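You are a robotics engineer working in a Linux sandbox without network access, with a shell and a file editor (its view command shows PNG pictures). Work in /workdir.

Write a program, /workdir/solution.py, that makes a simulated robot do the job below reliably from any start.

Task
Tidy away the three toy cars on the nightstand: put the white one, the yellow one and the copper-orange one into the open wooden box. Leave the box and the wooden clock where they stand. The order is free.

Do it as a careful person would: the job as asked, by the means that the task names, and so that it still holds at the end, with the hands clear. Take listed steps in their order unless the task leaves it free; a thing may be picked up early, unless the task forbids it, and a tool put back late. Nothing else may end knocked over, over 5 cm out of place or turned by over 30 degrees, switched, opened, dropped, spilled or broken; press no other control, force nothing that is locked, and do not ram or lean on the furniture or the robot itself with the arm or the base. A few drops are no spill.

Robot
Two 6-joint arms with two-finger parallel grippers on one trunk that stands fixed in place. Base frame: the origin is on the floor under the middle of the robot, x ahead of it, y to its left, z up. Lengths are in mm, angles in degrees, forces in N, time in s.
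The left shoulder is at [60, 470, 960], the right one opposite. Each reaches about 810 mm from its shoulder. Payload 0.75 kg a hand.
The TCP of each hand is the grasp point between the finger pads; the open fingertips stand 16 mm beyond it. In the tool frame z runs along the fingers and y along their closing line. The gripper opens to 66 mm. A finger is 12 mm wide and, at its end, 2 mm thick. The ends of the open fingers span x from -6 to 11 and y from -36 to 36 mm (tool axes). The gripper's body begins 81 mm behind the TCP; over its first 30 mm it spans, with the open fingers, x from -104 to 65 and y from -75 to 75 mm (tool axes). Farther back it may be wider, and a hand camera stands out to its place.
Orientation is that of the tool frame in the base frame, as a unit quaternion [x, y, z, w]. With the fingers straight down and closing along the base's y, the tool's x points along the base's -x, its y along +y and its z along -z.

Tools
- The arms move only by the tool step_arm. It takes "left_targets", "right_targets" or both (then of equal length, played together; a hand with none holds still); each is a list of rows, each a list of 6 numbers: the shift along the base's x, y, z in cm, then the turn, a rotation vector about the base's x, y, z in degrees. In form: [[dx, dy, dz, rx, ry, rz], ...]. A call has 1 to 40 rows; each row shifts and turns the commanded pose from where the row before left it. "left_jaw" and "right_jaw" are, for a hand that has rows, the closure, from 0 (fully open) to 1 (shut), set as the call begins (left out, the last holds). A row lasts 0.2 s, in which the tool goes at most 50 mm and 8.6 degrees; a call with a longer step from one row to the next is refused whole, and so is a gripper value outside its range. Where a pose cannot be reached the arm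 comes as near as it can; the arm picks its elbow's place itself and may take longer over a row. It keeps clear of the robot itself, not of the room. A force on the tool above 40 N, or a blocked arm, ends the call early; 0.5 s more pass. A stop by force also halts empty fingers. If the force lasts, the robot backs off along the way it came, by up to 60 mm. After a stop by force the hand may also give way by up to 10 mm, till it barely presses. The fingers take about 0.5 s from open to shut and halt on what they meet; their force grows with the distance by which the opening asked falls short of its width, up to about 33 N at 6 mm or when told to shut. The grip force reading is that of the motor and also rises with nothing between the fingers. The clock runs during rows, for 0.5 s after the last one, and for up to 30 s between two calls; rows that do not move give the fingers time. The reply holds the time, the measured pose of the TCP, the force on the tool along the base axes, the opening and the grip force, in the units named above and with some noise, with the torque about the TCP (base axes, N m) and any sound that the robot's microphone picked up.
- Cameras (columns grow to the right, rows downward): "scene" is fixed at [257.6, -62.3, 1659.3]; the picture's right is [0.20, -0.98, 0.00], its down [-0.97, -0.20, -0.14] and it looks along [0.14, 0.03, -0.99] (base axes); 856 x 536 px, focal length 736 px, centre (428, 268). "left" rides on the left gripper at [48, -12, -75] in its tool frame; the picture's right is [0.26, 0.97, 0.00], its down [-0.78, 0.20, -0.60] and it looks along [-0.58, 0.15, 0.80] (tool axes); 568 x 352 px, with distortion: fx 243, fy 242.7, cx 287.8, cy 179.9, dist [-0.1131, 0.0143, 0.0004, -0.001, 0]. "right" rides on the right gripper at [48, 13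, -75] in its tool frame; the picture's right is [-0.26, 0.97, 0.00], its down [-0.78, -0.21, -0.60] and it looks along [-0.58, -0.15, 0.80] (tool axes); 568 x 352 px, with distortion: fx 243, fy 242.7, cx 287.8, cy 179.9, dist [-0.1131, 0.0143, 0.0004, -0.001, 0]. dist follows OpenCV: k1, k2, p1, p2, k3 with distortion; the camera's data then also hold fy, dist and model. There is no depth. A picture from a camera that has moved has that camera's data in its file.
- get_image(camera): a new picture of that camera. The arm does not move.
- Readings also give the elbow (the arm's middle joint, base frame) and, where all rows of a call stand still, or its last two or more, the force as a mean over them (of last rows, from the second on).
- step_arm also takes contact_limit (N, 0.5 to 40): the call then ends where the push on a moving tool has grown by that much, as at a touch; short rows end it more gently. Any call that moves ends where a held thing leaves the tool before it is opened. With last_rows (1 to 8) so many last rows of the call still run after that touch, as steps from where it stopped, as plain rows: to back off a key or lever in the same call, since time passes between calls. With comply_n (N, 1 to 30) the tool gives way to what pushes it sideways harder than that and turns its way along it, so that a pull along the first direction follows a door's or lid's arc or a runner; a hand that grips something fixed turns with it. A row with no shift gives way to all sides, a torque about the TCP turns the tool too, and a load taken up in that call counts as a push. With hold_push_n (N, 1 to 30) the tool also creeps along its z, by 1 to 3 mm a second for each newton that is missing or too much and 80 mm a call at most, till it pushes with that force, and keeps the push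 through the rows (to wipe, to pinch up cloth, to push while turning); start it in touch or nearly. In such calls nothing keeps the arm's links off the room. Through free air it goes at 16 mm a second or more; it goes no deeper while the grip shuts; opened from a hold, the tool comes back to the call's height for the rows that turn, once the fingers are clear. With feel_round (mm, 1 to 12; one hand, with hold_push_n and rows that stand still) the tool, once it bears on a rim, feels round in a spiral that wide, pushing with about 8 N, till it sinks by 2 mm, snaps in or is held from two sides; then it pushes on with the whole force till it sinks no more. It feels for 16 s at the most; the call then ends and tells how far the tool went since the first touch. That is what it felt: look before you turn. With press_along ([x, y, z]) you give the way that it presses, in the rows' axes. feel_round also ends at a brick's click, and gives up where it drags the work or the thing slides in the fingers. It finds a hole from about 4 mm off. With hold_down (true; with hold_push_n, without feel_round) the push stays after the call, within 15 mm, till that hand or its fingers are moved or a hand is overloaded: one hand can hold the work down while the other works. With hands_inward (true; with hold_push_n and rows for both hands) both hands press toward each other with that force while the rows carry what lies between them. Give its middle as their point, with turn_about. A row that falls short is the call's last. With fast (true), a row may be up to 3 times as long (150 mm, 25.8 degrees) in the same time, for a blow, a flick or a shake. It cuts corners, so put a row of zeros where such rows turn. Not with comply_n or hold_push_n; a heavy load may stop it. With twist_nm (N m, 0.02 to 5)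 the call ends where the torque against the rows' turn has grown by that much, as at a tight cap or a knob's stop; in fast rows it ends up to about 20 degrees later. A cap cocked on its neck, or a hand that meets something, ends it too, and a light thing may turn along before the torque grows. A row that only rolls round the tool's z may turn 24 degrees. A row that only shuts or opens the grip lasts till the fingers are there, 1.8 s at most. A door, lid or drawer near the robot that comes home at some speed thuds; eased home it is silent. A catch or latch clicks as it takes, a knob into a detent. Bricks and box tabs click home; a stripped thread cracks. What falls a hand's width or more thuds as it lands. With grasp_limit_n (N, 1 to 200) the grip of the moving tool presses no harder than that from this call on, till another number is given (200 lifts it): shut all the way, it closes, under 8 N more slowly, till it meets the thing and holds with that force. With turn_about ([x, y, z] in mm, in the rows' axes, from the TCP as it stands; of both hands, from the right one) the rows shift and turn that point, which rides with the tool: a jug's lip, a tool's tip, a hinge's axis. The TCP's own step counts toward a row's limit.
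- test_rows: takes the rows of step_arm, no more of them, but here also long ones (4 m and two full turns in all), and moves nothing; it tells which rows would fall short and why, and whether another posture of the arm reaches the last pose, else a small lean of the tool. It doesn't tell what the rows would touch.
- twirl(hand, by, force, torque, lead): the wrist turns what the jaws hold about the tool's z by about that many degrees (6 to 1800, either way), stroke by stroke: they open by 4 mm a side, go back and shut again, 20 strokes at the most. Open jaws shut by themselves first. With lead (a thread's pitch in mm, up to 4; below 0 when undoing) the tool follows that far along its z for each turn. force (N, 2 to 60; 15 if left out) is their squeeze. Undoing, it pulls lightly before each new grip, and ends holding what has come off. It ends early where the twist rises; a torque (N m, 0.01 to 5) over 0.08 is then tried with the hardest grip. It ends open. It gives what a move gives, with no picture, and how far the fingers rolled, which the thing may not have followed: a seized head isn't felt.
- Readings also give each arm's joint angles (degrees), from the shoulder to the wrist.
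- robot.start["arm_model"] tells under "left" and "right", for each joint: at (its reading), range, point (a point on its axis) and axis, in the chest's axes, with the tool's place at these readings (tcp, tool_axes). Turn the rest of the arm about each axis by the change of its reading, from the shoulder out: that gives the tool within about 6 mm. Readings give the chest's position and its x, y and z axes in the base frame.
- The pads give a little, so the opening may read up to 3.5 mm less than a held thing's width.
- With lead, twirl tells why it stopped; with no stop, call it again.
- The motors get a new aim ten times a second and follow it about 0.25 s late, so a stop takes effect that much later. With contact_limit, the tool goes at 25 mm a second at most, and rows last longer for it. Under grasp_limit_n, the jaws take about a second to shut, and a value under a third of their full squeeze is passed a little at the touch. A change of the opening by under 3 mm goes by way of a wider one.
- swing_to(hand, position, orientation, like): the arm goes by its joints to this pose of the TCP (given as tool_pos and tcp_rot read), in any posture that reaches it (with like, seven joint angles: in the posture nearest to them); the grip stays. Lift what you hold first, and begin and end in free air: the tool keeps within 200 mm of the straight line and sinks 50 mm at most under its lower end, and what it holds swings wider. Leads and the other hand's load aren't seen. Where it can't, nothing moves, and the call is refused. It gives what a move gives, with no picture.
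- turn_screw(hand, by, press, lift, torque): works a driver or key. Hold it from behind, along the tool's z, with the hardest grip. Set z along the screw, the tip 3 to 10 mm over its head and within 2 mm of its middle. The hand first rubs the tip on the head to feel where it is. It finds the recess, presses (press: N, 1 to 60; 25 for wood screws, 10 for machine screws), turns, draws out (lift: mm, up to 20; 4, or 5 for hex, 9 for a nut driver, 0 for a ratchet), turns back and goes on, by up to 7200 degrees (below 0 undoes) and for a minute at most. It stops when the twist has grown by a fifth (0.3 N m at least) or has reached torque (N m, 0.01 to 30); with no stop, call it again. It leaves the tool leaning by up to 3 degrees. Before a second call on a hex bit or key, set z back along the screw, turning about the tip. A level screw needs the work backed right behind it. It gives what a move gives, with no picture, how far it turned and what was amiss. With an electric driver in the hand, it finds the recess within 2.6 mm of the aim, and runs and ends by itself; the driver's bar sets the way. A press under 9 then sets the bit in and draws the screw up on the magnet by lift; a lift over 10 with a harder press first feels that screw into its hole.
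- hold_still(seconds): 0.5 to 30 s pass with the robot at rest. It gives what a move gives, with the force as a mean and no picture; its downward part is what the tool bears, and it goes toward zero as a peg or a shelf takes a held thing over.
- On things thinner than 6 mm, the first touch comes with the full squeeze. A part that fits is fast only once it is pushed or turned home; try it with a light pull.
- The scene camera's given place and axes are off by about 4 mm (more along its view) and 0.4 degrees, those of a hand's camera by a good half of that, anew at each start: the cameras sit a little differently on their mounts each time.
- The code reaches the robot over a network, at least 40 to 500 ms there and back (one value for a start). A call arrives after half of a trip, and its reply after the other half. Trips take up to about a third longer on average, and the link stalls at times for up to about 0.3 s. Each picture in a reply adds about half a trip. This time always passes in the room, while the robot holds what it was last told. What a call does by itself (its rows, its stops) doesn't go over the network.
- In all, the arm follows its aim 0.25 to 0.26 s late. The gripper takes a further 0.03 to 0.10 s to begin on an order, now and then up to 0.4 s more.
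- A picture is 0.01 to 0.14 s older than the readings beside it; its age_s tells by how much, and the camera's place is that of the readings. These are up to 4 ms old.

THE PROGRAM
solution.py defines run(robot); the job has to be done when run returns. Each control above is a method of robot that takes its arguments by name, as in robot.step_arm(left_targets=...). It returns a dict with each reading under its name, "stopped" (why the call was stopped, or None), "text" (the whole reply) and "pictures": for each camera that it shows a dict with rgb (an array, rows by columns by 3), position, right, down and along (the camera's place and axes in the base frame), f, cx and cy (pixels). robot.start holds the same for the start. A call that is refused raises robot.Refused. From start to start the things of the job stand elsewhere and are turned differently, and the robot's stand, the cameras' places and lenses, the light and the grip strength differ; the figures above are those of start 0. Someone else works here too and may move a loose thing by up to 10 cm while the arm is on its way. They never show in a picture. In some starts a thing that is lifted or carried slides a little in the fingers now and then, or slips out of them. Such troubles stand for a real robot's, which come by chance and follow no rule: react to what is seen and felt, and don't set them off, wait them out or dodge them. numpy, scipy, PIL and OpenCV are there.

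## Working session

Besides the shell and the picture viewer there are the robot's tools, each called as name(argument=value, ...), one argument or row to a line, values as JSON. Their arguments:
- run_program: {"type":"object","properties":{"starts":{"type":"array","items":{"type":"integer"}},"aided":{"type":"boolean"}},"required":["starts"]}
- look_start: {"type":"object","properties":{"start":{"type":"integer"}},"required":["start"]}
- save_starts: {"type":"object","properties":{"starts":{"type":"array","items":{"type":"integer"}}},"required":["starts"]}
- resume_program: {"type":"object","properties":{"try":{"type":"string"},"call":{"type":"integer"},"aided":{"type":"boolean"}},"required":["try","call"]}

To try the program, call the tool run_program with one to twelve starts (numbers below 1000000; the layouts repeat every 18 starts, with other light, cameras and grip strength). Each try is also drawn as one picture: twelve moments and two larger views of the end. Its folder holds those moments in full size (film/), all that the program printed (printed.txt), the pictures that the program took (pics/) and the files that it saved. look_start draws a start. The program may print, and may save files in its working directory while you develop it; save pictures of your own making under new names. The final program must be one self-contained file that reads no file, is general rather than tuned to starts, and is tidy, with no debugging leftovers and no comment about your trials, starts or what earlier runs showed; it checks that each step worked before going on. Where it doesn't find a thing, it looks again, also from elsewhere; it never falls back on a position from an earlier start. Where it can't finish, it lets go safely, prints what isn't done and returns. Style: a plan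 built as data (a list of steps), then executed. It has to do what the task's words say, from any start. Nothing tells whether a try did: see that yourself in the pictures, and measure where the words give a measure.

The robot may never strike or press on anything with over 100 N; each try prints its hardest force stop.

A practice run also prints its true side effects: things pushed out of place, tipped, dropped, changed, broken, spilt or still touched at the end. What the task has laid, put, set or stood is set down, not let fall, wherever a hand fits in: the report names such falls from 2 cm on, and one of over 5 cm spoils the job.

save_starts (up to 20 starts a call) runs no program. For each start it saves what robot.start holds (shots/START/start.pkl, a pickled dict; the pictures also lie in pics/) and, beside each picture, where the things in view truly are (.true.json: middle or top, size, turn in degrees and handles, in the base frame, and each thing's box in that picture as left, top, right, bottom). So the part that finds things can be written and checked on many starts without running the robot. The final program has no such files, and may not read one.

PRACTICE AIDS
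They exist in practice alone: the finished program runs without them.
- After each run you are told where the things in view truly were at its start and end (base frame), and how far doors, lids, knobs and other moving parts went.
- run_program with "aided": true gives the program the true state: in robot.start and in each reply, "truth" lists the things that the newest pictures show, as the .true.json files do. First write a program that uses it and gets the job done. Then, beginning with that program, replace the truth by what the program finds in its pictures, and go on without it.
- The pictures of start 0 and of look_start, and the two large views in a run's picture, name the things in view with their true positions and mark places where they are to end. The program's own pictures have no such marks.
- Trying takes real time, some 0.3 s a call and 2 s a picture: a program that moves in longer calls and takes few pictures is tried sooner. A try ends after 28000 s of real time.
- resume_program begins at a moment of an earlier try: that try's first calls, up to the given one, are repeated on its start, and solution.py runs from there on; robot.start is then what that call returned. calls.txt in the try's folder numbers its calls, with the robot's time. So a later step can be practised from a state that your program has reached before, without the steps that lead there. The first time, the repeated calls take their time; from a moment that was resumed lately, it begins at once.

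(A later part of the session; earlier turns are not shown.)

```bash
cd /workdir; sleep 2; sed -n 1,420p solution.py
```

```text
"""Put the three toy cars on the nightstand into the wooden box.

The program looks, builds a plan for one car as a list of steps, executes it, and looks again.
Lengths are in mm, angles in degrees, poses are 4 x 4 matrices in the robot's base frame.
"""
from dataclasses import dataclass, field, replace
from functools import partial
from itertools import product

import cv2
import numpy as np
from scipy.interpolate import BSpline
from scipy.optimize import least_squares, minimize
from scipy.spatial import ConvexHull
from scipy.spatial.transform import Rotation
from scipy.special import expit

# ---------------------------------------------------------------- shapes of the things

TOP = 691.0                                  # height of the nightstand's top
STAND = np.array([190.0, 277.0])             # half its depth and width; its x points at the wall
LAMP_OVER_STAND = np.array([10.0, 49.0])     # where the pendant hangs, in the nightstand's axes
LAMP_LOOPS = 18
LAMP_WIRE = np.array([[35, 1448], [155, 1150], [96, 1009], [86, 1021], [35, 1213]], float)  # radius, z
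BOX = np.array([70.0, 112.0])                # half its width and length
BOX_WALL, BOX_FLOOR, BOX_HEIGHT = 8.0, 8.0, 66.0
CLOCK = np.array([30.0, 65.0, 100.0])        # half its depth, width and height
CAR = np.array([36.0, 14.0, 10.0])           # half its length, width and height
AXLE = 21.0                                  # how far each axle is from the car's middle

# Colours as (brightness, red over green, green over blue) in logarithms, less the nightstand's.
PAINTS = {"white": (0.8, -0.10, -0.07), "yellow": (0.4, 0.06, 0.82), "copper": (0.33, 0.21, 0.12)}
# The colours of the five parts of a car's image: ground, top, flank, dark, bright. Top and flank add to the paint.
ON_STAND = [(0, 0, 0), (0, 0, 0), (-0.22, 0, 0), (-0.8, -0.07, -0.06), (0.5, -0.10, -0.07)]
IN_BOX = [(-0.9, 0.14, 0.15), (-0.55, 0.04, 0.04), (-0.9, 0.04, 0.04), (-1.1, 0.05, 0.04), (-0.4, 0, 0)]


# ---------------------------------------------------------------- geometry

UP = np.array([0.0, 0.0, 1.0])


def turn(axis, degrees):
    """Poses that turn about the x (0), y (1) or z (2) axis."""
    angle = np.radians(np.asarray(degrees, float))
    i, j = (axis + 1) % 3, (axis + 2) % 3
    pose = np.tile(np.eye(4), angle.shape + (1, 1))
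    pose[..., i, i] = pose[..., j, j] = np.cos(angle)
    pose[..., j, i] = np.sin(angle)
    pose[..., i, j] = -pose[..., j, i]
    return pose


def shift(x=0.0, y=0.0, z=0.0):
    offset = np.stack(np.broadcast_arrays(x, y, z), -1)
    pose = np.tile(np.eye(4), offset.shape[:-1] + (1, 1))
    pose[..., :3, 3] = offset
    return pose


def standing(x, y, z, yaw):
    return shift(x, y, z) @ turn(2, yaw)


def inverse(pose):
    return np.linalg.inv(pose)


def place(pose, points):
    """Points (k x 3) given in the axes of one or many poses, in the outer axes."""
    return points @ np.swapaxes(pose[..., :3, :3], -1, -2) + pose[..., None, :3, 3]


def local(pose, points):
    return ((points - pose[:3, 3]).reshape(-1, 3) @ pose[:3, :3]).reshape(np.shape(points))


def yaw_of(pose):
    return np.degrees(np.arctan2(pose[..., 1, 0], pose[..., 0, 0]))


def facing(pose, other):
    """The pose, turned half round if its x points away from the other's."""
    return pose @ turn(2, 180 * (pose[:3, 0] @ other[:3, 0] < 0))


def wrap(degrees, period=360.0):
    return (degrees + period / 2) % period - period / 2


def length(vectors):
    return np.sqrt(np.einsum("...i,...i->...", vectors, vectors))


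def unit(vectors):
    return vectors / np.maximum(length(vectors), 1e-9)[..., None]


def apart(a, b):
    return length(a[..., :3, 3] - b[..., :3, 3])


def combinations(*axes):
    """Every combination of the axes' values, one column for each axis."""
    return np.stack(np.meshgrid(*axes, indexing="ij"), -1).reshape(-1, len(axes)).astype(float)


def block_distance(points, half):
    """Signed distance from a rectangle or block that lies about the origin."""
    out = np.array([np.abs(points[..., axis]) - size for axis, size in enumerate(half)])
    return np.sqrt((np.maximum(out, 0) ** 2).sum(0)) + np.minimum(out.max(0), 0)


def maximise(score, spread, count, pull):
    """Random search that narrows round by round; score rates many parameter rows at once.

    A row that is one spread away from zero has to score higher by pull.
    """
    random = np.random.default_rng(0)
    best = np.zeros(len(spread))
    middle, cover = best, np.eye(len(spread))
    for _ in range(6):
        tries = np.vstack([best, random.multivariate_normal(middle, cover, count)])
        scores = score(tries * spread) - pull * length(tries) ** 2
        elite = tries[np.argsort(-scores)[:count // 8]]
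        best, middle = elite[0], elite.mean(0)
        cover = 0.25 * cover + 0.75 * np.cov(elite.T)
    return best * spread, scores.max()


def solid(corners):
    """A convex solid as the planes of its faces."""
    return np.unique(ConvexHull(np.array(corners, float)).equations.round(6), axis=0)


def block(xs, ys, zs):
    return solid(list(product(xs, ys, zs)))


def centred_block(half):
    return block(*[(-size, size) for size in half])


def cast(solids, origin, rays):
    """For each ray: how far it goes to the first solid, which that is (-1 for none), the normal there."""
    reach = np.full(len(rays), np.inf)
    which = np.full(len(rays), -1)
    normal = np.zeros((len(rays), 3))
    for index, planes in enumerate(solids):
        slope = rays @ planes[:, :3].T
        meet = -(planes[:, :3] @ origin + planes[:, 3]) / np.where(np.abs(slope) < 1e-9, 1e-9, slope)
        entries = np.where(slope < -1e-9, meet, -np.inf)
        enter = entries.max(1)
        hit = (enter > 0) & (enter < np.where(slope < -1e-9, np.inf, meet).min(1)) & (enter < reach)
        reach[hit], which[hit], normal[hit] = enter[hit], index, planes[entries[hit].argmax(1), :3]
    return reach, which, normal


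# ---------------------------------------------------------------- the arms

UPPER_ARM = np.array([59.55, 300.0])
FOREARM, HAND = 300.0, 199.7
FINGER_TIP, OPEN = 16.0, 66.0
FINGERS_DOWN = turn(1, 180)
DESK = (shift(-60, 0, 800), np.array([250.0, 570.0, 36.0]))    # the slab that carries both arms

# Joints: waist, shoulder, elbow, forearm roll, wrist bend, wrist roll. The ranges keep a reserve,
# and keep the wrist bent so that each pose of the tool has one posture.
JOINT_LOW = np.array([-120.0, -60.0, 14.0, -130.0, 14.0, -168.0])
JOINT_HIGH = np.array([120.0, 68.5, 150.0, 130.0, 102.0, 168.0])

# Degrees by which each joint trails its command: by friction, and for each unit of load by more
# friction and by sag. The loads follow from how far out the elbow, the wrist and the hand are.
FRICTION = np.array([0.15, 0.42, 0.30, 0.15, 0.18, 0.2])
LOAD_FRICTION = np.array([0, 0.22, 0, 0, 0, 0])
LOAD_SAG = np.array([0, 0.41, 0.17, 0, 0.27, 0])
LOAD_LEVERS = np.array([[0, 0.5, -1, 0, 0, 0], [0, 0.25, 0.5, 0, -1, 0], [0, 0.25, 0.5, 0, 1, 0]]) / 100


def finger_section(z):
    """Half width (tool x) and thickness (tool y) of a finger at this z of the tool."""
    back = FINGER_TIP - z
    return np.minimum(6 + 0.3 * back, 29), np.minimum(2 + 0.37 * back, 27)


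def hand_balls(gap):
    """Balls (x, y, z, radius) in the tool's axes that fill the gripper; the fingers come first."""
    balls = []
    for side, z in product((-1, 1), (13, 4, -8, -22, -40, -60)):
        width, thick = finger_section(z)
        radius = max(thick / 2, 2.5)
        balls += [(edge * (width - radius), side * (gap + thick) / 2, z, radius) for edge in (-1, 1)]
    balls += [(edge * x, y, -95, 18) for edge in (-1, 1) for x, y in ((9, -58), (17, -21), (17, 21), (9, 58))]
    balls += [(x, y, -87, 6) for x, y in product((-19, 19), (-69, 69))]
    balls += [(53, 13, -81, 12), (53, -13, -81, 12), (-81, 0, -104, 31), (-46, 0, -110, 18)]
    balls += [(0, 0, -128, 29), (0, 0, -165, 29)]
    return np.array(balls, float)


FINGER_BALLS = 24
FOREARM_BALLS = np.array([(0, 7, 0, 25), (0, -7, 0, 25), (-35, 13, 0, 26), (-35, -13, 0, 26), (-75, 20, 0, 26),
                          (-75, -20, 0, 26), (-125, 0, 0, 29), (-170, 0, 0, 27), (-215, 0, 0, 28),
                          (-260, 0, 0, 36), (-300, 0, 0, 48)], float)


class Arm:
    """The kinematics of one arm. Joint angles count as the right arm's do, also for the left one."""

    def __init__(self, name, start):
        self.name = name
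        self.mount = np.add(start["arm_model"][name]["point"][1], start["chest position"])
        self.drift = np.zeros(3)             # where the scene camera takes the robot's origin to be

    @property
    def shoulder(self):
        return self.mount + self.drift

    def links(self, joints):
        """The poses of the forearm's end and of the tool."""
        waist, lift, elbow, roll, bend, spin = np.moveaxis(joints, -1, 0)
        upper = standing(*self.shoulder, waist) @ turn(1, lift) @ shift(UPPER_ARM[0], 0, UPPER_ARM[1])
        forearm = upper @ turn(1, elbow - 90) @ turn(0, roll) @ shift(FOREARM)
        return forearm, forearm @ turn(1, bend) @ turn(0, spin) @ (shift(HAND) @ turn(1, 90))

    def tool(self, joints):
        return self.links(joints)[1]

    def joints(self, tool):
        """The joint angles for poses of the tool; a pose beyond reach gets a stretched elbow."""
        along = tool[..., :3, 2]
        x, y, z = np.moveaxis(tool[..., :3, 3] - HAND * along - self.shoulder, -1, 0)
        out, upper = np.hypot(x, y), np.hypot(*UPPER_ARM)
        span = np.hypot(out, z)
        opening = np.arccos(np.clip((upper ** 2 + span ** 2 - FOREARM ** 2) / (2 * upper * span), -1, 1))
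        rise = np.arctan2(z, out) + opening
        waist = np.degrees(np.arctan2(y, x))
        lift = np.degrees(np.arctan2(UPPER_ARM[1], UPPER_ARM[0]) - rise)
        droop = np.degrees(np.arctan2(upper * np.sin(rise) - z, out - upper * np.cos(rise)))
        wrist = np.swapaxes(turn(2, waist) @ turn(1, droop), -1, -2) @ tool @ turn(1, -90)
        roll = np.degrees(np.arctan2(wrist[..., 1, 0], -wrist[..., 2, 0]))
        bend = np.degrees(np.arccos(np.clip(wrist[..., 0, 0], -1, 1)))
        spin = np.degrees(np.arctan2(wrist[..., 0, 1], wrist[..., 0, 2]))
        return np.stack([waist, lift, droop + 90 - lift, roll, bend, spin], -1)

    def command(self, joints, drag):
        """The poses to ask for, so that the soft joints come to these angles; drag is the way each last moved."""
        forearm, tool = self.links(joints)
        masses = np.stack([forearm @ shift(-FOREARM), forearm, tool @ shift(0, 0, -110)], -3)[..., :3, 3]
        loads = ((masses - self.shoulder) @ turn(2, joints[..., 0])[..., :3, :1])[..., 0] @ LOAD_LEVERS
        return self.tool(joints + (FRICTION + LOAD_FRICTION * loads) * drag - LOAD_SAG * loads)

    def balls(self, joints, gap):
        """Middles and radii of the balls that fill the hand and the forearm."""
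        forearm, tool = self.links(joints)
        hand = hand_balls(gap)
        middles = np.concatenate([place(tool, hand[:, :3]), place(forearm, FOREARM_BALLS[:, :3])], -2)
        return middles, np.concatenate([hand[:, 3], FOREARM_BALLS[:, 3]])

    def bulk(self, joints):
        """A few large balls that hold the hand and the forearm, for the other arm to keep clear of."""
        forearm, tool = self.links(joints)
        middles = np.vstack([place(tool, np.array([(0, 0, -30), (-15, 0, -105)])),
                             place(forearm, combinations((-30, -150, -270), [0], [0]))])
        return middles, np.array([60.0, 98.0, 60.0, 60.0, 65.0])


def joint_room(joints):
    """How far the joints are inside their ranges."""
    return np.minimum(joints - JOINT_LOW, JOINT_HIGH - joints).min(-1)


# ---------------------------------------------------------------- pictures

CHANNEL_WEIGHT = np.array([1.0, 4.0, 2.5], np.float32)


def blurred(image, sigma):
    return cv2.GaussianBlur(image, (0, 0), sigma)


class View:
    """One picture with its camera, and a mask of the pixels that nothing near the lens covers."""

    def __init__(self, picture):
        self.pose = np.eye(4)
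        self.pose[:3] = np.column_stack([picture[key] for key in ("right", "down", "along", "position")])
        self.focal = np.array([picture["f"], picture.get("fy", picture["f"])])
        self.centre = np.array([picture["cx"], picture["cy"]])
        self.dist = np.array(picture.get("dist", np.zeros(5)), float)
        red, green, blue = np.moveaxis(np.log(picture["rgb"].astype(np.float32) + 8), -1, 0)
        self.colour = np.dstack([(red + green + blue) / 3, red - green, green - blue])
        self.clear = np.ones(red.shape, np.float32)
        self.wood = None
        self.edge_maps, self.moment_maps = {}, {}

    @property
    def eye(self):
        return self.pose[:3, 3]

    def pixels(self, points):
        seen = local(self.pose, points).astype(np.float32)
        depth = np.maximum(seen[..., 2], 1)
        x, y = np.clip(seen[..., 0] / depth, -3, 3), np.clip(seen[..., 1] / depth, -3, 3)
        if self.dist.any():
            k1, k2, p1, p2, k3 = self.dist.tolist()
            r2 = x * x + y * y
            gain = 1 + r2 * (k1 + r2 * (k2 + r2 * k3))
            x, y = (x * gain + 2 * p1 * x * y + p2 * (r2 + 2 * x * x),
                    y * gain + 2 * p2 * x * y + p1 * (r2 + 2 * y * y))
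        return (np.stack([x, y], -1) * self.focal + self.centre).astype(np.float32)

    def scale(self, point):
        """Pixels for one mm at this point."""
        return self.focal[0] / max(local(self.pose, point)[2], 20)

    def sees(self, points):
        return (self.read(self.clear, self.pixels(points)) > 0.99) & (local(self.pose, points)[..., 2] > 20)

    @staticmethod
    def read(image, pixels):
        """The image at these pixels; zero outside it."""
        flat = pixels.reshape(-1, 2)
        padded = np.zeros(((len(flat) // 1024 + 1) * 1024, 2), np.float32)
        padded[:len(flat)] = flat
        values = cv2.remap(image, padded.reshape(-1, 1024, 2), None, cv2.INTER_LINEAR)
        return values.reshape(len(padded), -1)[:len(flat)].reshape(pixels.shape[:-1] + image.shape[2:])

    def cover(self, points):
        """Mask what the convex hull of these points hides."""
        cv2.fillConvexPoly(self.clear, cv2.convexHull(self.pixels(points).round().astype(np.int32)), 0)
        self.edge_maps, self.moment_maps = {}, {}

    def cover_line(self, ends, width):
        a, b = (self.pixels(ends) * 16).round().astype(int).tolist()
        cv2.line(self.clear, a, b, 0, max(round(width * self.scale(ends[0])), 1), shift=4)
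        self.edge_maps, self.moment_maps = {}, {}

    def cover_balls(self, middles, radii):
        corners = unit(combinations([-1, 0, 1], [-1, 0, 1], [-1, 0, 1]))
        for middle, radius in zip(middles, radii):
            if local(self.pose, middle)[2] > radius:
                self.cover(middle + radius * corners)

    def moments(self, blur):
        """For each pixel its blurred colour, the square of that, and 1; zeros where it is masked."""
        blur = round(max(blur, 0.4) * 3) / 3
        if blur not in self.moment_maps:
            clear = self.clear[..., None]
            colour = blurred((self.colour - self.wood) * CHANNEL_WEIGHT * clear, blur)
            colour /= blurred(self.clear, blur)[..., None] + 1e-3
            self.moment_maps[blur] = np.dstack([colour, length(colour) ** 2, clear]) * clear
        return self.moment_maps[blur]

    def edges(self, blur):
        """The direction of the edges about each pixel, as a vector at twice their angle."""
        if not self.edge_maps:
            smooth = blurred(self.colour, 0.9) * CHANNEL_WEIGHT
            across, down = (cv2.Sobel(smooth, cv2.CV_32F, *order, scale=1 / 8) for order in ((1, 0), (0, 1)))
            power = (across ** 2 + down ** 2).sum(-1)
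            doubled = np.dstack([(down ** 2 - across ** 2).sum(-1), -2 * (across * down).sum(-1)])
            weight = self.clear / (np.sqrt(power) + 1e-6) / (np.sqrt(power) + 0.05)
            self.edge_maps[0] = doubled * weight[..., None]
        if blur not in self.edge_maps:
            self.edge_maps[blur] = blurred(self.edge_maps[0], blur) - blurred(self.edge_maps[0], 3 * blur + 5)
        return self.edge_maps[blur]

    def edge_fit(self, poses, strokes, blur):
        """For each pose, how well the short strokes (k x 2 x 3) of a model lie on edges of the picture."""
        edges, scores = self.edges(round(max(blur, 0.6), 1)), []
        for some in np.array_split(poses, 1 + len(poses) * len(strokes) // 100000):
            ends = self.pixels(place(some, strokes.reshape(-1, 3))).reshape(len(some), -1, 2, 2)
            found = self.read(edges, (ends[:, :, 0] + ends[:, :, 1]) / 2)
            u, v = np.moveaxis(ends[:, :, 1] - ends[:, :, 0], -1, 0)
            agree = (found[..., 0] * (u * u - v * v) + found[..., 1] * 2 * u * v) / (u * u + v * v + 1e-9)
            scores.append(agree.mean(1))
        return np.concatenate(scores)


def strokes_along(corners, spacing, closed=True):
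    """Cut a line through these corners into strokes."""
    corners = np.array(corners, float)
    strokes = []
    for a, b in list(zip(corners, np.roll(corners, -1, 0)))[:None if closed else -1]:
        marks = np.linspace(a, b, max(round(length(b - a) / spacing), 1) + 1)
        strokes.append(np.stack([marks[:-1], marks[1:]], 1))
    return np.concatenate(strokes)


def rectangle(half, z):
    return np.array([(sx * half[0], sy * half[1], z) for sx, sy in ((1, 1), (-1, 1), (-1, -1), (1, -1))], float)


def block_strokes(half, low, high, spacing):
    rings = rectangle(half, low), rectangle(half, high)
    return np.concatenate([strokes_along(ring, spacing) for ring in rings]
                          + [strokes_along(pair, spacing, False) for pair in zip(*rings)])


def in_sight(view, pose, strokes, solids):
    """The strokes that the thing's own solids do not hide."""
    eye = local(pose, view.eye)
    rays = strokes.mean(1) - eye
    return strokes[cast(solids, eye, unit(rays))[0] > length(rays) - 2]


def lamp_strokes(spacing):
    wire = np.column_stack([LAMP_WIRE[:, 0], np.zeros(len(LAMP_WIRE)), LAMP_WIRE[:, 1]])
    loop = strokes_along(wire, spacing, False).reshape(-1, 3)
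    return place(turn(2, np.arange(LAMP_LOOPS) * 360 / LAMP_LOOPS), loop).reshape(-1, 2, 3)


# ---------------------------------------------------------------- finding the things

def car_solids():
    """The painted, the dark and the bright parts of a car, about its middle, nose along x."""
    def discs(radius, ys):
        ring = [(radius * np.cos(angle), radius * np.sin(angle) - 4) for angle in np.arange(8) * np.pi / 4]
        return [solid([(axle + x, side * y, z) for x, z in ring for y in ys])
                for axle in (-AXLE, AXLE) for side in (1, -1)]
```

run_program(
  starts=[312,313,314,315,316,317,318,319,320,321,322,323],
)

```text
start 312: the program ran to its end; ended at 472 s after 207 calls; force stops 0; side effects: none; picture: runs/043_start312/film.png
truly, at the start (base frame, mm): toy car middle [393.0, 9.0, 703.0], turned 48.0 degrees; wooden box middle [418.0, -136.0, 724.0], turned 104.0 degrees; toy car middle [516.0, 77.0, 703.0], turned -18.0 degrees; toy car middle [574.0, -287.0, 703.0], turned 99.0 degrees; cage pendant middle [520.0, -130.0, 1248.0], turned -90.0 degrees; front wheel middle [407.0, 24.0, 697.0], turned to 0.0 degrees (shut 0.0, open 360.0); rear wheel middle [379.0, -7.0, 697.0], turned to 0.0 degrees (shut 0.0, open 360.0); rear wheel middle [496.0, 83.0, 697.0], turned to -0.0 degrees (shut 0.0, open 360.0)
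truly, at the end (base frame, mm): toy car middle [416.0, -139.0, 711.0], turned -75.0 degrees; wooden box middle [418.0, -136.0, 724.0], turned 104.0 degrees; toy car middle [369.0, -146.0, 711.0], turned -78.0 degrees; toy car middle [479.0, -134.0, 711.0], turned 159.0 degrees; front wheel middle [373.0, -167.0, 705.0], turned to 16.7 degrees (shut 0.0, open 360.0)
truly, parts that move: front wheel turns from 0 (shut) to 360 (open) degrees: 0 at the start, 0 to 16.7 on the way, 16.7 at the end; rear wheel turns from 0 (shut) to 360 (open) degrees: 0 at the start, 0 to 0 on the way, 0 at the end; rear wheel turns from 0 (shut) to 360 (open) degrees: -0 at the start, -0 to -0 on the way, -0 at the end; rear wheel turns from 0 (shut) to 360 (open) degrees: 0 at the start, 0 to 0 on the way, 0 at the end; front wheel turns from 0 (shut) to 360 (open) degrees: 0 at the start, 0 to 0 on the way, 0 at the end; top nightstand drawer slides from 0 (shut) to 250 (open) mm: -0 at the start, -0 to -0 on the way, -0 at the end; front wheel turns from 0 (shut) to 360 (open) degrees: 0 at the start, 0 to 0 on the way, 0 at the end; rear wheel turns from 0 (shut) to 360 (open) degrees: 0 at the start, 0 to 0 on the way, 0 at the end
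Trouble: the white car is not where it should be
All three cars are set down in the box.

start 313: the program ran to its end; ended at 729 s after 331 calls; force stops 0; side effects: none; picture: runs/043_start313/film.png
truly, at the start (base frame, mm): toy car middle [354.0, -84.0, 703.0], turned 108.0 degrees; wooden box middle [514.0, -128.0, 724.0], turned -16.0 degrees; toy car middle [518.0, 57.0, 703.0], turned -61.0 degrees; toy car middle [521.0, -307.0, 703.0], turned -161.0 degrees; cage pendant middle [470.0, -130.0, 1248.0], turned -90.0 degrees; front wheel middle [347.0, -64.0, 697.0], turned to 0.0 degrees (shut 0.0, open 360.0); rear wheel middle [361.0, -104.0, 697.0], turned to 0.0 degrees (shut 0.0, open 360.0); rear wheel middle [508.0, 75.0, 697.0], turned to -0.0 degrees (shut 0.0, open 360.0); front wheel middle [528.0, 39.0, 697.0], turned to -0.0 degrees (shut 0.0, open 360.0); wooden clock middle [616.0, -340.0, 791.0], turned -90.0 degrees; front wheel middle [501.0, -314.0, 697.0], turned to 0.0 degrees (shut 0.0, open 360.0); rear wheel middle [541.0, -300.0, 697.0], turned to 0.0 degrees (shut 0.0, open 360.0)
truly, at the end (base frame, mm): toy car middle [494.0, -177.0, 711.0], turned -97.0 degrees; wooden box middle [515.0, -127.0, 724.0], turned -16.0 degrees; toy car middle [548.0, -69.0, 711.0], turned 66.0 degrees; toy car middle [503.0, -86.0, 707.0], turned -74.0 degrees; wooden clock middle [616.0, -340.0, 791.0], turned -90.0 degrees; front wheel middle [491.0, -197.0, 705.0], turned to -3.6 degrees (shut 0.0, open 360.0); cage pendant middle [474.0, -121.0, 1248.0], turned -95.0 degrees; front wheel middle [508.0, -107.0, 712.0], turned to 12.7 degrees (shut 0.0, open 360.0)
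truly, parts that move: front wheel turns from 0 (shut) to 360 (open) degrees: 0 at the start, 0 to 0 on the way, 0 at the end; rear wheel turns from 0 (shut) to 360 (open) degrees: 0 at the start, -0.1 to 0 on the way, -0.1 at the end; rear wheel turns from 0 (shut) to 360 (open) degrees: -0 at the start, -0 to -0 on the way, -0 at the end; front wheel turns from 0 (shut) to 360 (open) degrees: -0 at the start, -0 to -0 on the way, -0 at the end; front wheel turns from 0 (shut) to 360 (open) degrees: 0 at the start, 0 to 0 on the way, 0 at the end; rear wheel turns from 0 (shut) to 360 (open) degrees: 0 at the start, 0 to 0 on the way, 0 at the end; front wheel turns from 0 (shut) to 360 (open) degrees: 0 at the start, -3.6 to 0 on the way, -3.6 at the end; front wheel turns from 0 (shut) to 360 (open) degrees: -0 at the start, -0 to -0 on the way, -0 at the end
Trouble: the yellow car slipped out of the fingers
Trouble: the right hand finds no good place in the box
All three cars are set down in the box.

start 314: the program ran to its end; ended at 648 s after 279 calls; force stops 0; side effects: none; picture: runs/043_start314/film.png
truly, at the start (base frame, mm): toy car middle [319.0, 64.0, 703.0], turned 165.0 degrees; wooden box middle [432.0, -162.0, 724.0], turned 116.0 degrees; toy car middle [561.0, 46.0, 703.0], turned -166.0 degrees; toy car middle [478.0, -415.0, 703.0], turned -37.0 degrees; wooden clock middle [616.0, -323.0, 791.0], turned -90.0 degrees; rear wheel middle [461.0, -402.0, 697.0], turned to 0.0 degrees (shut 0.0, open 360.0); front wheel middle [495.0, -428.0, 697.0], turned to 0.0 degrees (shut 0.0, open 360.0); cage pendant middle [470.0, -130.0, 1248.0], turned -90.0 degrees; front wheel middle [299.0, 70.0, 697.0], turned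 to 0.0 degrees (shut 0.0, open 360.0); rear wheel middle [339.0, 58.0, 697.0], turned to 0.0 degrees (shut 0.0, open 360.0); front wheel middle [541.0, 41.0, 697.0], turned to -0.0 degrees (shut 0.0, open 360.0)
truly, at the end (base frame, mm): toy car middle [391.0, -191.0, 711.0], turned -61.0 degrees; wooden box middle [432.0, -162.0, 724.0], turned 116.0 degrees; toy car middle [487.0, -135.0, 711.0], turned -158.0 degrees; toy car middle [422.0, -151.0, 711.0], turned 114.0 degrees; front wheel middle [401.0, -209.0, 705.0], turned to 23.5 degrees (shut 0.0, open 360.0); wooden clock middle [616.0, -323.0, 791.0], turned -90.0 degrees; rear wheel middle [381.0, -172.0, 705.0], turned to -50.8 degrees (shut 0.0, open 360.0); rear wheel middle [431.0, -170.0, 705.0], turned to -17.4 degrees (shut 0.0, open 360.0); front wheel middle [414.0, -132.0, 705.0], turned to 30.4 degrees (shut 0.0, open 360.0)
truly, parts that move: rear wheel turns from 0 (shut) to 360 (open) degrees: 0 at the start, 0 to 0 on the way, 0 at the end; front wheel turns from 0 (shut) to 360 (open) degrees: 0 at the start, 0 to 0 on the way, 0 at the end; front wheel turns from 0 (shut) to 360 (open) degrees: 0 at the start, 0 to 0 on the way, 0 at the end; rear wheel turns from 0 (shut) to 360 (open) degrees: 0 at the start, 0 to 0 on the way, 0 at the end; front wheel turns from 0 (shut) to 360 (open) degrees: -0 at the start, -0 to -0 on the way, -0 at the end; rear wheel turns from 0 (shut) to 360 (open) degrees: 0 at the start, -30.6 to 0 on the way, -30.6 at the end; front wheel turns from 0 (shut) to 360 (open) degrees: 0 at the start, 0 to 30.4 on the way, 23.5 at the end; top nightstand drawer slides from 0 (shut) to 250 (open) mm: -0 at the start, -0 to -0 on the way, -0 at the end
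Trouble: the yellow car is not where it should be
Trouble: the copper car slipped out of the fingers
All three cars are set down in the box.

start 315: the program ran to its end; ended at 438 s after 201 calls; force stops 0; side effects: none; picture: runs/043_start315/film.png
truly, at the start (base frame, mm): toy car middle [254.0, 357.0, 703.0], turned -141.0 degrees; wooden box middle [439.0, 202.0, 724.0], turned 101.0 degrees; toy car middle [412.0, 409.0, 703.0], turned -148.0 degrees; toy car middle [588.0, 70.0, 703.0], turned -152.0 degrees; cage pendant middle [459.0, 276.0, 1248.0], turned -45.0 degrees; front wheel middle [394.0, 398.0, 697.0], turned to -0.0 degrees (shut 0.0, open 360.0); rear wheel middle [429.0, 420.0, 697.0], turned to -0.0 degrees (shut 0.0, open 360.0); rear wheel middle [270.0, 370.0, 697.0], turned to 0.0 degrees (shut 0.0, open 360.0); front wheel middle [569.0, 60.0, 697.0], turned to 0.0 degrees (shut 0.0, open 360.0); front wheel middle [238.0, 344.0, 697.0], turned to 0.0 degrees (shut 0.0, open 360.0); rear wheel middle [606.0, 80.0, 697.0], turned to 0.0 degrees (shut 0.0, open 360.0)
truly, at the end (base frame, mm): toy car middle [461.0, 179.0, 711.0], turned -19.0 degrees; wooden box middle [439.0, 202.0, 724.0], turned 101.0 degrees; toy car middle [391.0, 211.0, 711.0], turned -161.0 degrees; toy car middle [489.0, 235.0, 711.0], turned -139.0 degrees; cage pendant middle [459.0, 276.0, 1248.0], turned -45.0 degrees; star cushion middle [527.0, -683.0, 755.0]
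truly, parts that move: front wheel turns from 0 (shut) to 360 (open) degrees: -0 at the start, -0 to -0 on the way, -0 at the end; rear wheel turns from 0 (shut) to 360 (open) degrees: -0 at the start, -0 to -0 on the way, -0 at the end; rear wheel turns from 0 (shut) to 360 (open) degrees: 0 at the start, 0 to 0 on the way, 0 at the end; front wheel turns from 0 (shut) to 360 (open) degrees: 0 at the start, 0 to 0 on the way, 0 at the end; front wheel turns from 0 (shut) to 360 (open) degrees: 0 at the start, 0 to 0 on the way, 0 at the end; rear wheel turns from 0 (shut) to 360 (open) degrees: 0 at the start, 0 to 0 on the way, 0 at the end; top nightstand drawer slides from 0 (shut) to 250 (open) mm: -0 at the start, -0 to -0 on the way, -0 at the end; middle nightstand drawer slides from 0 (shut) to 250 (open) mm: 0 at the start, 0 to 0 on the way, 0 at the end
Trouble: the yellow car is not where it should be
All three cars are set down in the box.

start 316: the program ran to its end; ended at 1045 s after 435 calls; force stops 0; side effects: none; picture: runs/043_start316/film.png
truly, at the start (base frame, mm): toy car middle [329.0, 24.0, 703.0], turned -108.0 degrees; wooden box middle [344.0, -190.0, 724.0], turned 0.0 degrees; toy car middle [457.0, 41.0, 703.0], turned -38.0 degrees; toy car middle [479.0, -284.0, 703.0], turned 36.0 degrees; rear wheel middle [335.0, 44.0, 697.0], turned to 0.0 degrees (shut 0.0, open 360.0); front wheel middle [323.0, 4.0, 697.0], turned to 0.0 degrees (shut 0.0, open 360.0); rear wheel middle [440.0, 54.0, 697.0], turned to -0.0 degrees (shut 0.0, open 360.0); front wheel middle [474.0, 28.0, 697.0], turned to -0.0 degrees (shut 0.0, open 360.0); cage pendant middle [470.0, -130.0, 1248.0], turned -90.0 degrees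; rear wheel middle [462.0, -297.0, 697.0], turned to 0.0 degrees (shut 0.0, open 360.0); front wheel middle [496.0, -272.0, 697.0], turned to 0.0 degrees (shut 0.0, open 360.0); wooden clock middle [570.0, -372.0, 791.0], turned -90.0 degrees
truly, at the end (base frame, mm): toy car middle [352.0, -126.0, 711.0], turned 51.0 degrees; wooden box middle [344.0, -190.0, 724.0], turned 0.0 degrees; toy car middle [343.0, -192.0, 707.0], turned -157.0 degrees; toy car middle [349.0, -249.0, 711.0], turned 4.0 degrees; wooden clock middle [570.0, -372.0, 791.0], turned -90.0 degrees; rear wheel middle [328.0, -251.0, 705.0], turned to 20.5 degrees (shut 0.0, open 360.0); front wheel middle [370.0, -248.0, 705.0], turned to 50.0 degrees (shut 0.0, open 360.0); front wheel middle [323.0, -200.0, 712.0], turned to 45.5 degrees (shut 0.0, open 360.0); rear wheel middle [362.0, -184.0, 713.0], turned to 11.7 degrees (shut 0.0, open 360.0)
truly, parts that move: rear wheel turns from 0 (shut) to 360 (open) degrees: 0 at the start, 0 to 0 on the way, 0 at the end; front wheel turns from 0 (shut) to 360 (open) degrees: 0 at the start, 0 to 0 on the way, 0 at the end; rear wheel turns from 0 (shut) to 360 (open) degrees: -0 at the start, -0 to -0 on the way, -0 at the end; front wheel turns from 0 (shut) to 360 (open) degrees: -0 at the start, -0 to -0 on the way, -0 at the end; rear wheel turns from 0 (shut) to 360 (open) degrees: 0 at the start, 0 to 0 on the way, 0 at the end; front wheel turns from 0 (shut) to 360 (open) degrees: 0 at the start, 0 to 0 on the way, 0 at the end; front wheel turns from 0 (shut) to 360 (open) degrees: 0 at the start, 0 to 50 on the way, 50 at the end; top nightstand drawer slides from 0 (shut) to 250 (open) mm: -0 at the start, -0 to -0 on the way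, -0 at the end
Trouble: the box may have been moved
Trouble: the copper car slipped out of the fingers
Trouble: there is no clear way to tow the copper car
All three cars are set down in the box.

start 317: the program ran to its end; ended at 514 s after 246 calls; force stops 0; side effects: none; picture: runs/043_start317/film.png
truly, at the start (base frame, mm): toy car middle [304.0, 5.0, 703.0], turned -98.0 degrees; wooden box middle [402.0, -223.0, 724.0], turned 81.0 degrees; toy car middle [464.0, 31.0, 703.0], turned -124.0 degrees; toy car middle [472.0, -346.0, 703.0], turned 12.0 degrees; cage pendant middle [470.0, -130.0, 1248.0], turned -90.0 degrees; rear wheel middle [307.0, 26.0, 697.0], turned to 0.0 degrees (shut 0.0, open 360.0); front wheel middle [301.0, -16.0, 697.0], turned to 0.0 degrees (shut 0.0, open 360.0); front wheel middle [452.0, 14.0, 697.0], turned to -0.0 degrees (shut 0.0, open 360.0); rear wheel middle [476.0, 48.0, 697.0], turned to -0.0 degrees (shut 0.0, open 360.0)
truly, at the end (base frame, mm): toy car middle [432.0, -201.0, 711.0], turned 72.0 degrees; wooden box middle [424.0, -202.0, 724.0], turned 81.0 degrees; toy car middle [481.0, -218.0, 711.0], turned 72.0 degrees; toy car middle [381.0, -181.0, 711.0], turned 110.0 degrees; wooden clock middle [566.0, -372.0, 791.0], turned -90.0 degrees; rear wheel middle [426.0, -221.0, 705.0], turned to 5.8 degrees (shut 0.0, open 360.0); rear wheel middle [389.0, -200.0, 705.0], turned to 3.5 degrees (shut 0.0, open 360.0); rear wheel middle [475.0, -238.0, 705.0], turned to -45.7 degrees (shut 0.0, open 360.0); front wheel middle [374.0, -161.0, 705.0], turned to 18.6 degrees (shut 0.0, open 360.0); front wheel middle [439.0, -181.0, 705.0], turned to 86.5 degrees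 (shut 0.0, open 360.0); front wheel middle [488.0, -198.0, 705.0], turned to 128.3 degrees (shut 0.0, open 360.0)
truly, parts that move: rear wheel turns from 0 (shut) to 360 (open) degrees: 0 at the start, 0 to 0 on the way, 0 at the end; front wheel turns from 0 (shut) to 360 (open) degrees: 0 at the start, 0 to 0 on the way, 0 at the end; front wheel turns from 0 (shut) to 360 (open) degrees: -0 at the start, -0 to -0 on the way, -0 at the end; rear wheel turns from 0 (shut) to 360 (open) degrees: -0 at the start, -0 to -0 on the way, -0 at the end; front wheel turns from 0 (shut) to 360 (open) degrees: 0 at the start, 0 to 0 on the way, 0 at the end; rear wheel turns from 0 (shut) to 360 (open) degrees: 0 at the start, 0 to 0 on the way, 0 at the end; rear wheel turns from 0 (shut) to 360 (open) degrees: 0 at the start, 0 to 0 on the way, 0 at the end; front wheel turns from 0 (shut) to 360 (open) degrees: 0 at the start, 0 to 0 on the way, 0 at the end
Trouble: the box has been moved
All three cars are set down in the box.

start 318: the program ran to its end; ended at 626 s after 330 calls; force stops 0; side effects: none; picture: runs/043_start318/film.png
truly, at the start (base frame, mm): toy car middle [390.0, 80.0, 703.0], turned -15.0 degrees; wooden box middle [455.0, -85.0, 724.0], turned 76.0 degrees; toy car middle [492.0, 51.0, 703.0], turned -154.0 degrees; toy car middle [464.0, -313.0, 703.0], turned 149.0 degrees; wooden clock middle [616.0, -324.0, 791.0], turned -90.0 degrees; rear wheel middle [482.0, -324.0, 697.0], turned to 0.0 degrees (shut 0.0, open 360.0); front wheel middle [446.0, -302.0, 697.0], turned to 0.0 degrees (shut 0.0, open 360.0); rear wheel middle [370.0, 85.0, 697.0], turned to 0.0 degrees (shut 0.0, open 360.0); front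 wheel middle [410.0, 74.0, 697.0], turned to 0.0 degrees (shut 0.0, open 360.0); front wheel middle [473.0, 42.0, 697.0], turned to -0.0 degrees (shut 0.0, open 360.0); rear wheel middle [511.0, 60.0, 697.0], turned to -0.0 degrees (shut 0.0, open 360.0); cage pendant middle [470.0, -130.0, 1248.0], turned -90.0 degrees; top nightstand drawer middle [417.0, -179.0, 523.0], slid to -0.0 (shut 0.0, open 250.0)
truly, at the end (base frame, mm): toy car middle [418.0, -50.0, 711.0], turned -18.0 degrees; wooden box middle [455.0, -85.0, 724.0], turned 76.0 degrees; toy car middle [495.0, -83.0, 711.0], turned -10.0 degrees; toy car middle [401.0, -99.0, 711.0], turned 163.0 degrees; wooden clock middle [616.0, -324.0, 791.0], turned -90.0 degrees; cage pendant middle [470.0, -130.0, 1248.0], turned -90.0 degrees
truly, parts that move: rear wheel turns from 0 (shut) to 360 (open) degrees: 0 at the start, 0 to 0 on the way, 0 at the end; front wheel turns from 0 (shut) to 360 (open) degrees: 0 at the start, 0 to 0 on the way, 0 at the end; rear wheel turns from 0 (shut) to 360 (open) degrees: 0 at the start, 0 to 0 on the way, 0 at the end; front wheel turns from 0 (shut) to 360 (open) degrees: 0 at the start, 0 to 0 on the way, 0 at the end; front wheel turns from 0 (shut) to 360 (open) degrees: -0 at the start, -0 to -0 on the way, -0 at the end; rear wheel turns from 0 (shut) to 360 (open) degrees: -0 at the start, -0 to -0 on the way, -0 at the end; top nightstand drawer slides from 0 (shut) to 250 (open) mm: -0 at the start, -0 to -0 on the way, -0 at the end; middle nightstand drawer slides from 0 (shut) to 250 (open) mm: 0 at the start, 0 to 0 on the way, 0 at the end
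Trouble: the copper car may have been moved
Trouble: the copper car has moved
All three cars are set down in the box.

start 319: the program ran to its end; ended at 931 s after 406 calls; force stops 0; side effects: none; picture: runs/043_start319/film.png
truly, at the start (base frame, mm): toy car middle [327.0, 43.0, 703.0], turned 123.0 degrees; wooden box middle [460.0, -86.0, 724.0], turned -94.0 degrees; toy car middle [432.0, 40.0, 703.0], turned -51.0 degrees; toy car middle [479.0, -428.0, 703.0], turned -105.0 degrees; cage pendant middle [470.0, -130.0, 1248.0], turned -90.0 degrees; wooden clock middle [616.0, -335.0, 791.0], turned -90.0 degrees; front wheel middle [315.0, 61.0, 697.0], turned to 0.0 degrees (shut 0.0, open 360.0); rear wheel middle [339.0, 25.0, 697.0], turned to 0.0 degrees (shut 0.0, open 360.0); rear wheel middle [484.0, -408.0, 697.0], turned to 0.0 degrees (shut 0.0, open 360.0); front wheel middle [474.0, -448.0, 697.0], turned to 0.0 degrees (shut 0.0, open 360.0); rear wheel middle [419.0, 56.0, 697.0], turned to -0.0 degrees (shut 0.0, open 360.0); front wheel middle [445.0, 24.0, 697.0], turned to -0.0 degrees (shut 0.0, open 360.0)
truly, at the end (base frame, mm): toy car middle [433.0, -55.0, 711.0], turned -132.0 degrees; wooden box middle [459.0, -83.0, 724.0], turned -94.0 degrees; toy car middle [492.0, -112.0, 711.0], turned 143.0 degrees; toy car middle [408.0, -102.0, 711.0], turned 173.0 degrees; wooden clock middle [616.0, -335.0, 791.0], turned -90.0 degrees
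truly, parts that move: front wheel turns from 0 (shut) to 360 (open) degrees: 0 at the start, 0 to 0 on the way, 0 at the end; rear wheel turns from 0 (shut) to 360 (open) degrees: 0 at the start, 0 to 0 on the way, 0 at the end; rear wheel turns from 0 (shut) to 360 (open) degrees: 0 at the start, 0 to 0 on the way, 0 at the end; front wheel turns from 0 (shut) to 360 (open) degrees: 0 at the start, 0 to 0 on the way, 0 at the end; rear wheel turns from 0 (shut) to 360 (open) degrees: -0 at the start, -0 to -0 on the way, -0 at the end; front wheel turns from 0 (shut) to 360 (open) degrees: -0 at the start, -0 to -0 on the way, -0 at the end; top nightstand drawer slides from 0 (shut) to 250 (open) mm: -0 at the start, -0 to -0 on the way, -0 at the end; rear wheel turns from 0 (shut) to 360 (open) degrees: -0.6 at the start, -0.6 to -0.6 on the way, -0.6 at the end
All three cars are set down in the box.

start 320: the program ran to its end; ended at 1052 s after 360 calls; force stops 0; side effects: none; picture: runs/043_start320/film.png
truly, at the start (base frame, mm): toy car middle [486.0, -4.0, 703.0], turned 90.0 degrees; wooden box middle [333.0, -225.0, 724.0], turned -171.0 degrees; toy car middle [514.0, -141.0, 703.0], turned -36.0 degrees; toy car middle [482.0, -426.0, 703.0], turned 10.0 degrees; wooden clock middle [616.0, -405.0, 791.0], turned -90.0 degrees; rear wheel middle [461.0, -430.0, 697.0], turned to 0.0 degrees (shut 0.0, open 360.0); front wheel middle [503.0, -422.0, 697.0], turned to 0.0 degrees (shut 0.0, open 360.0); cage pendant middle [470.0, -130.0, 1248.0], turned -90.0 degrees; front wheel middle [531.0, -153.0, 697.0], turned to -0.0 degrees (shut 0.0, open 360.0); rear wheel middle [497.0, -129.0, 697.0], turned to -0.0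 degrees (shut 0.0, open 360.0)
truly, at the end (base frame, mm): toy car middle [442.0, -208.0, 711.0], turned 50.0 degrees; wooden box middle [416.0, -172.0, 724.0], turned -163.0 degrees; toy car middle [401.0, -111.0, 711.0], turned -113.0 degrees; toy car middle [423.0, -168.0, 711.0], turned 23.0 degrees; wooden clock middle [616.0, -405.0, 791.0], turned -90.0 degrees; rear wheel middle [429.0, -224.0, 705.0], turned to -0.9 degrees (shut 0.0, open 360.0); rear wheel middle [403.0, -176.0, 705.0], turned to -80.9 degrees (shut 0.0, open 360.0); front wheel middle [456.0, -192.0, 705.0], turned to 127.8 degrees (shut 0.0, open 360.0); front wheel middle [442.0, -159.0, 705.0], turned to 208.1 degrees (shut 0.0, open 360.0); front wheel middle [393.0, -130.0, 705.0], turned to -182.3 degrees (shut 0.0, open 360.0); cage pendant middle [469.0, -128.0, 1248.0], turned -90.0 degrees
truly, parts that move: rear wheel turns from 0 (shut) to 360 (open) degrees: 0 at the start, 0 to 0 on the way, 0 at the end; front wheel turns from 0 (shut) to 360 (open) degrees: 0 at the start, 0 to 0 on the way, 0 at the end; front wheel turns from 0 (shut) to 360 (open) degrees: -0 at the start, -0 to -0 on the way, -0 at the end; rear wheel turns from 0 (shut) to 360 (open) degrees: -0 at the start, -0 to -0 on the way, -0 at the end; rear wheel turns from 0 (shut) to 360 (open) degrees: 0 at the start, -121 to 0 on the way, -116 at the end; front wheel turns from 0 (shut) to 360 (open) degrees: 0 at the start, 0 to 172.7 on the way, 172.7 at the end; top nightstand drawer slides from 0 (shut) to 250 (open) mm: -0 at the start, -0 to -0 on the way, -0 at the end; rear wheel turns from 0 (shut) to 360 (open) degrees: 0 at the start, 0 to 0 on the way, 0 at the end
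Trouble: the box has been moved
Trouble: the yellow car slipped out of the fingers
Trouble: the right hand has no good grip on the copper car
Trouble: the right hand has no good grip on the copper car
Trouble: the right hand has no good grip on the copper car
All three cars are set down in the box.

start 321: the program ran to its end; ended at 782 s after 351 calls; force stops 0; side effects: none; picture: runs/043_start321/film.png
truly, at the start (base frame, mm): toy car middle [378.0, 67.0, 703.0], turned 30.0 degrees; wooden box middle [425.0, -86.0, 724.0], turned 112.0 degrees; toy car middle [541.0, 58.0, 703.0], turned -8.0 degrees; toy car middle [522.0, -266.0, 703.0], turned -172.0 degrees; wooden clock middle [616.0, -312.0, 791.0], turned -90.0 degrees; front wheel middle [501.0, -269.0, 697.0], turned to 0.0 degrees (shut 0.0, open 360.0); rear wheel middle [543.0, -263.0, 697.0], turned to 0.0 degrees (shut 0.0, open 360.0); cage pendant middle [470.0, -130.0, 1248.0], turned -90.0 degrees; rear wheel middle [360.0, 56.0, 697.0], turned to 0.0 degrees (shut 0.0, open 360.0); front wheel middle [396.0, 78.0, 697.0], turned to 0.0 degrees (shut 0.0, open 360.0); rear wheel middle [520.0, 61.0, 697.0], turned to -0.0 degrees (shut 0.0, open 360.0); front wheel middle [562.0, 55.0, 697.0], turned to -0.0 degrees (shut 0.0, open 360.0)
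truly, at the end (base frame, mm): toy car middle [392.0, -106.0, 711.0], turned -51.0 degrees; wooden box middle [425.0, -86.0, 724.0], turned 112.0 degrees; toy car middle [492.0, -82.0, 711.0], turned -9.0 degrees; toy car middle [425.0, -82.0, 711.0], turned 119.0 degrees; wooden clock middle [616.0, -312.0, 791.0], turned -90.0 degrees
truly, parts that move: front wheel turns from 0 (shut) to 360 (open) degrees: 0 at the start, 0 to 0 on the way, 0 at the end; rear wheel turns from 0 (shut) to 360 (open) degrees: 0 at the start, -14.7 to 0 on the way, -14.7 at the end; rear wheel turns from 0 (shut) to 360 (open) degrees: 0 at the start, 0 to 0 on the way, 0 at the end; front wheel turns from 0 (shut) to 360 (open) degrees: 0 at the start, 0 to 0 on the way, 0 at the end; rear wheel turns from 0 (shut) to 360 (open) degrees: -0 at the start, -0 to -0 on the way, -0 at the end; front wheel turns from 0 (shut) to 360 (open) degrees: -0 at the start, -0 to -0 on the way, -0 at the end; rear wheel turns from 0 (shut) to 360 (open) degrees: 0 at the start, -100.3 to 699.1 on the way, 699.1 at the end; top nightstand drawer slides from 0 (shut) to 250 (open) mm: -0 at the start, -0 to -0 on the way, -0 at the end
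Trouble: the copper car slipped out of the fingers
Trouble: the copper car slipped out of the fingers
Trouble: the copper car is not where it should be
All three cars are set down in the box.

start 322: the program ran to its end; ended at 499 s after 230 calls; force stops 0; side effects: none; picture: runs/043_start322/film.png
truly, at the start (base frame, mm): toy car middle [361.0, 68.0, 703.0], turned -122.0 degrees; wooden box middle [424.0, -164.0, 724.0], turned 5.0 degrees; toy car middle [498.0, 45.0, 703.0], turned 6.0 degrees; toy car middle [455.0, -346.0, 703.0], turned -41.0 degrees; wooden clock middle [575.0, -372.0, 791.0], turned -90.0 degrees; cage pendant middle [470.0, -130.0, 1248.0], turned -90.0 degrees; rear wheel middle [439.0, -332.0, 697.0], turned to 0.0 degrees (shut 0.0, open 360.0); front wheel middle [471.0, -360.0, 697.0], turned to 0.0 degrees (shut 0.0, open 360.0); front wheel middle [350.0, 50.0, 697.0], turned to 0.0 degrees (shut 0.0, open 360.0); rear wheel middle [372.0, 86.0, 697.0], turned to 0.0 degrees (shut 0.0, open 360.0); rear wheel middle [477.0, 43.0, 697.0], turned to -0.0 degrees (shut 0.0, open 360.0); front wheel middle [519.0, 47.0, 697.0], turned to -0.0 degrees (shut 0.0, open 360.0)
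truly, at the end (base frame, mm): toy car middle [431.0, -107.0, 711.0], turned -157.0 degrees; wooden box middle [424.0, -164.0, 724.0], turned 5.0 degrees; toy car middle [435.0, -163.0, 711.0], turned -3.0 degrees; toy car middle [437.0, -222.0, 711.0], turned -24.0 degrees; wooden clock middle [575.0, -372.0, 791.0], turned -90.0 degrees; rear wheel middle [418.0, -213.0, 705.0], turned to -5.2 degrees (shut 0.0, open 360.0); front wheel middle [457.0, -230.0, 705.0], turned to 31.4 degrees (shut 0.0, open 360.0); rear wheel middle [414.0, -162.0, 705.0], turned to -5.1 degrees (shut 0.0, open 360.0); front wheel middle [455.0, -164.0, 705.0], turned to 34.4 degrees (shut 0.0, open 360.0); cage pendant middle [470.0, -130.0, 1248.0], turned -90.0 degrees; front wheel middle [412.0, -115.0, 705.0], turned to -2.4 degrees (shut 0.0, open 360.0)
truly, parts that move: rear wheel turns from 0 (shut) to 360 (open) degrees: 0 at the start, 0 to 0 on the way, 0 at the end; front wheel turns from 0 (shut) to 360 (open) degrees: 0 at the start, 0 to 0 on the way, 0 at the end; front wheel turns from 0 (shut) to 360 (open) degrees: 0 at the start, 0 to 0 on the way, 0 at the end; rear wheel turns from 0 (shut) to 360 (open) degrees: 0 at the start, 0 to 0 on the way, 0 at the end; rear wheel turns from 0 (shut) to 360 (open) degrees: -0 at the start, -0 to -0 on the way, -0 at the end; front wheel turns from 0 (shut) to 360 (open) degrees: -0 at the start, -0 to -0 on the way, -0 at the end; rear wheel turns from 0 (shut) to 360 (open) degrees: 0 at the start, -5.2 to 0 on the way, -5.2 at the end; front wheel turns from 0 (shut) to 360 (open) degrees: 0 at the start, 0 to 31.4 on the way, 31.4 at the end
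All three cars are set down in the box.

start 323: the program ran to its end; ended at 870 s after 366 calls; force stops 0; side effects: none; picture: runs/043_start323/film.png
truly, at the start (base frame, mm): toy car middle [339.0, 64.0, 703.0], turned 25.0 degrees; wooden box middle [374.0, -148.0, 724.0], turned -76.0 degrees; toy car middle [430.0, 44.0, 703.0], turned 63.0 degrees; toy car middle [445.0, -299.0, 703.0], turned 47.0 degrees; wooden clock middle [561.0, -372.0, 791.0], turned -90.0 degrees; cage pendant middle [470.0, -130.0, 1248.0], turned -90.0 degrees; rear wheel middle [431.0, -314.0, 697.0], turned to 0.0 degrees (shut 0.0, open 360.0); front wheel middle [459.0, -284.0, 697.0], turned to 0.0 degrees (shut 0.0, open 360.0); rear wheel middle [320.0, 55.0, 697.0], turned to 0.0 degrees (shut 0.0, open 360.0); front wheel middle [358.0, 73.0, 697.0], turned to 0.0 degrees (shut 0.0, open 360.0); rear wheel middle [420.0, 25.0, 697.0], turned to -0.0 degrees (shut 0.0, open 360.0); front wheel middle [440.0, 63.0, 697.0], turned to -0.0 degrees (shut 0.0, open 360.0)
truly, at the end (base frame, mm): toy car middle [436.0, -130.0, 711.0], turned 27.0 degrees; wooden box middle [374.0, -148.0, 724.0], turned -76.0 degrees; toy car middle [328.0, -168.0, 711.0], turned 103.0 degrees; toy car middle [376.0, -151.0, 711.0], turned 91.0 degrees; wooden clock middle [561.0, -372.0, 791.0], turned -90.0 degrees; rear wheel middle [333.0, -188.0, 705.0], turned to -13.4 degrees (shut 0.0, open 360.0); rear wheel middle [377.0, -172.0, 705.0], turned to -1074.8 degrees (shut 0.0, open 360.0); front wheel middle [324.0, -147.0, 705.0], turned to 7.6 degrees (shut 0.0, open 360.0)
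truly, parts that move: rear wheel turns from 0 (shut) to 360 (open) degrees: 0 at the start, 0 to 0 on the way, 0 at the end; front wheel turns from 0 (shut) to 360 (open) degrees: 0 at the start, 0 to 0 on the way, 0 at the end; rear wheel turns from 0 (shut) to 360 (open) degrees: 0 at the start, 0 to 0 on the way, 0 at the end; front wheel turns from 0 (shut) to 360 (open) degrees: 0 at the start, 0 to 0 on the way, 0 at the end; rear wheel turns from 0 (shut) to 360 (open) degrees: -0 at the start, -0 to -0 on the way, -0 at the end; front wheel turns from 0 (shut) to 360 (open) degrees: -0 at the start, -0 to -0 on the way, -0 at the end; top nightstand drawer slides from 0 (shut) to 250 (open) mm: -0 at the start, -0 to -0 on the way, -0 at the end; front wheel turns from 0 (shut) to 360 (open) degrees: -1099.5 at the start, -1099.5 to -1099.5 on the way, -1099.5 at the end
Trouble: the yellow car is not where it should be
Trouble: the yellow car slipped out of the fingers
Trouble: the right arm was stopped: stopped in row 1 (right hand): the held thing left the tool; the commanded pose is now the measured one
Trouble: the right hand finds no good place in the box
Trouble: the white car slipped out of the fingers
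All three cars are set down in the box.
```

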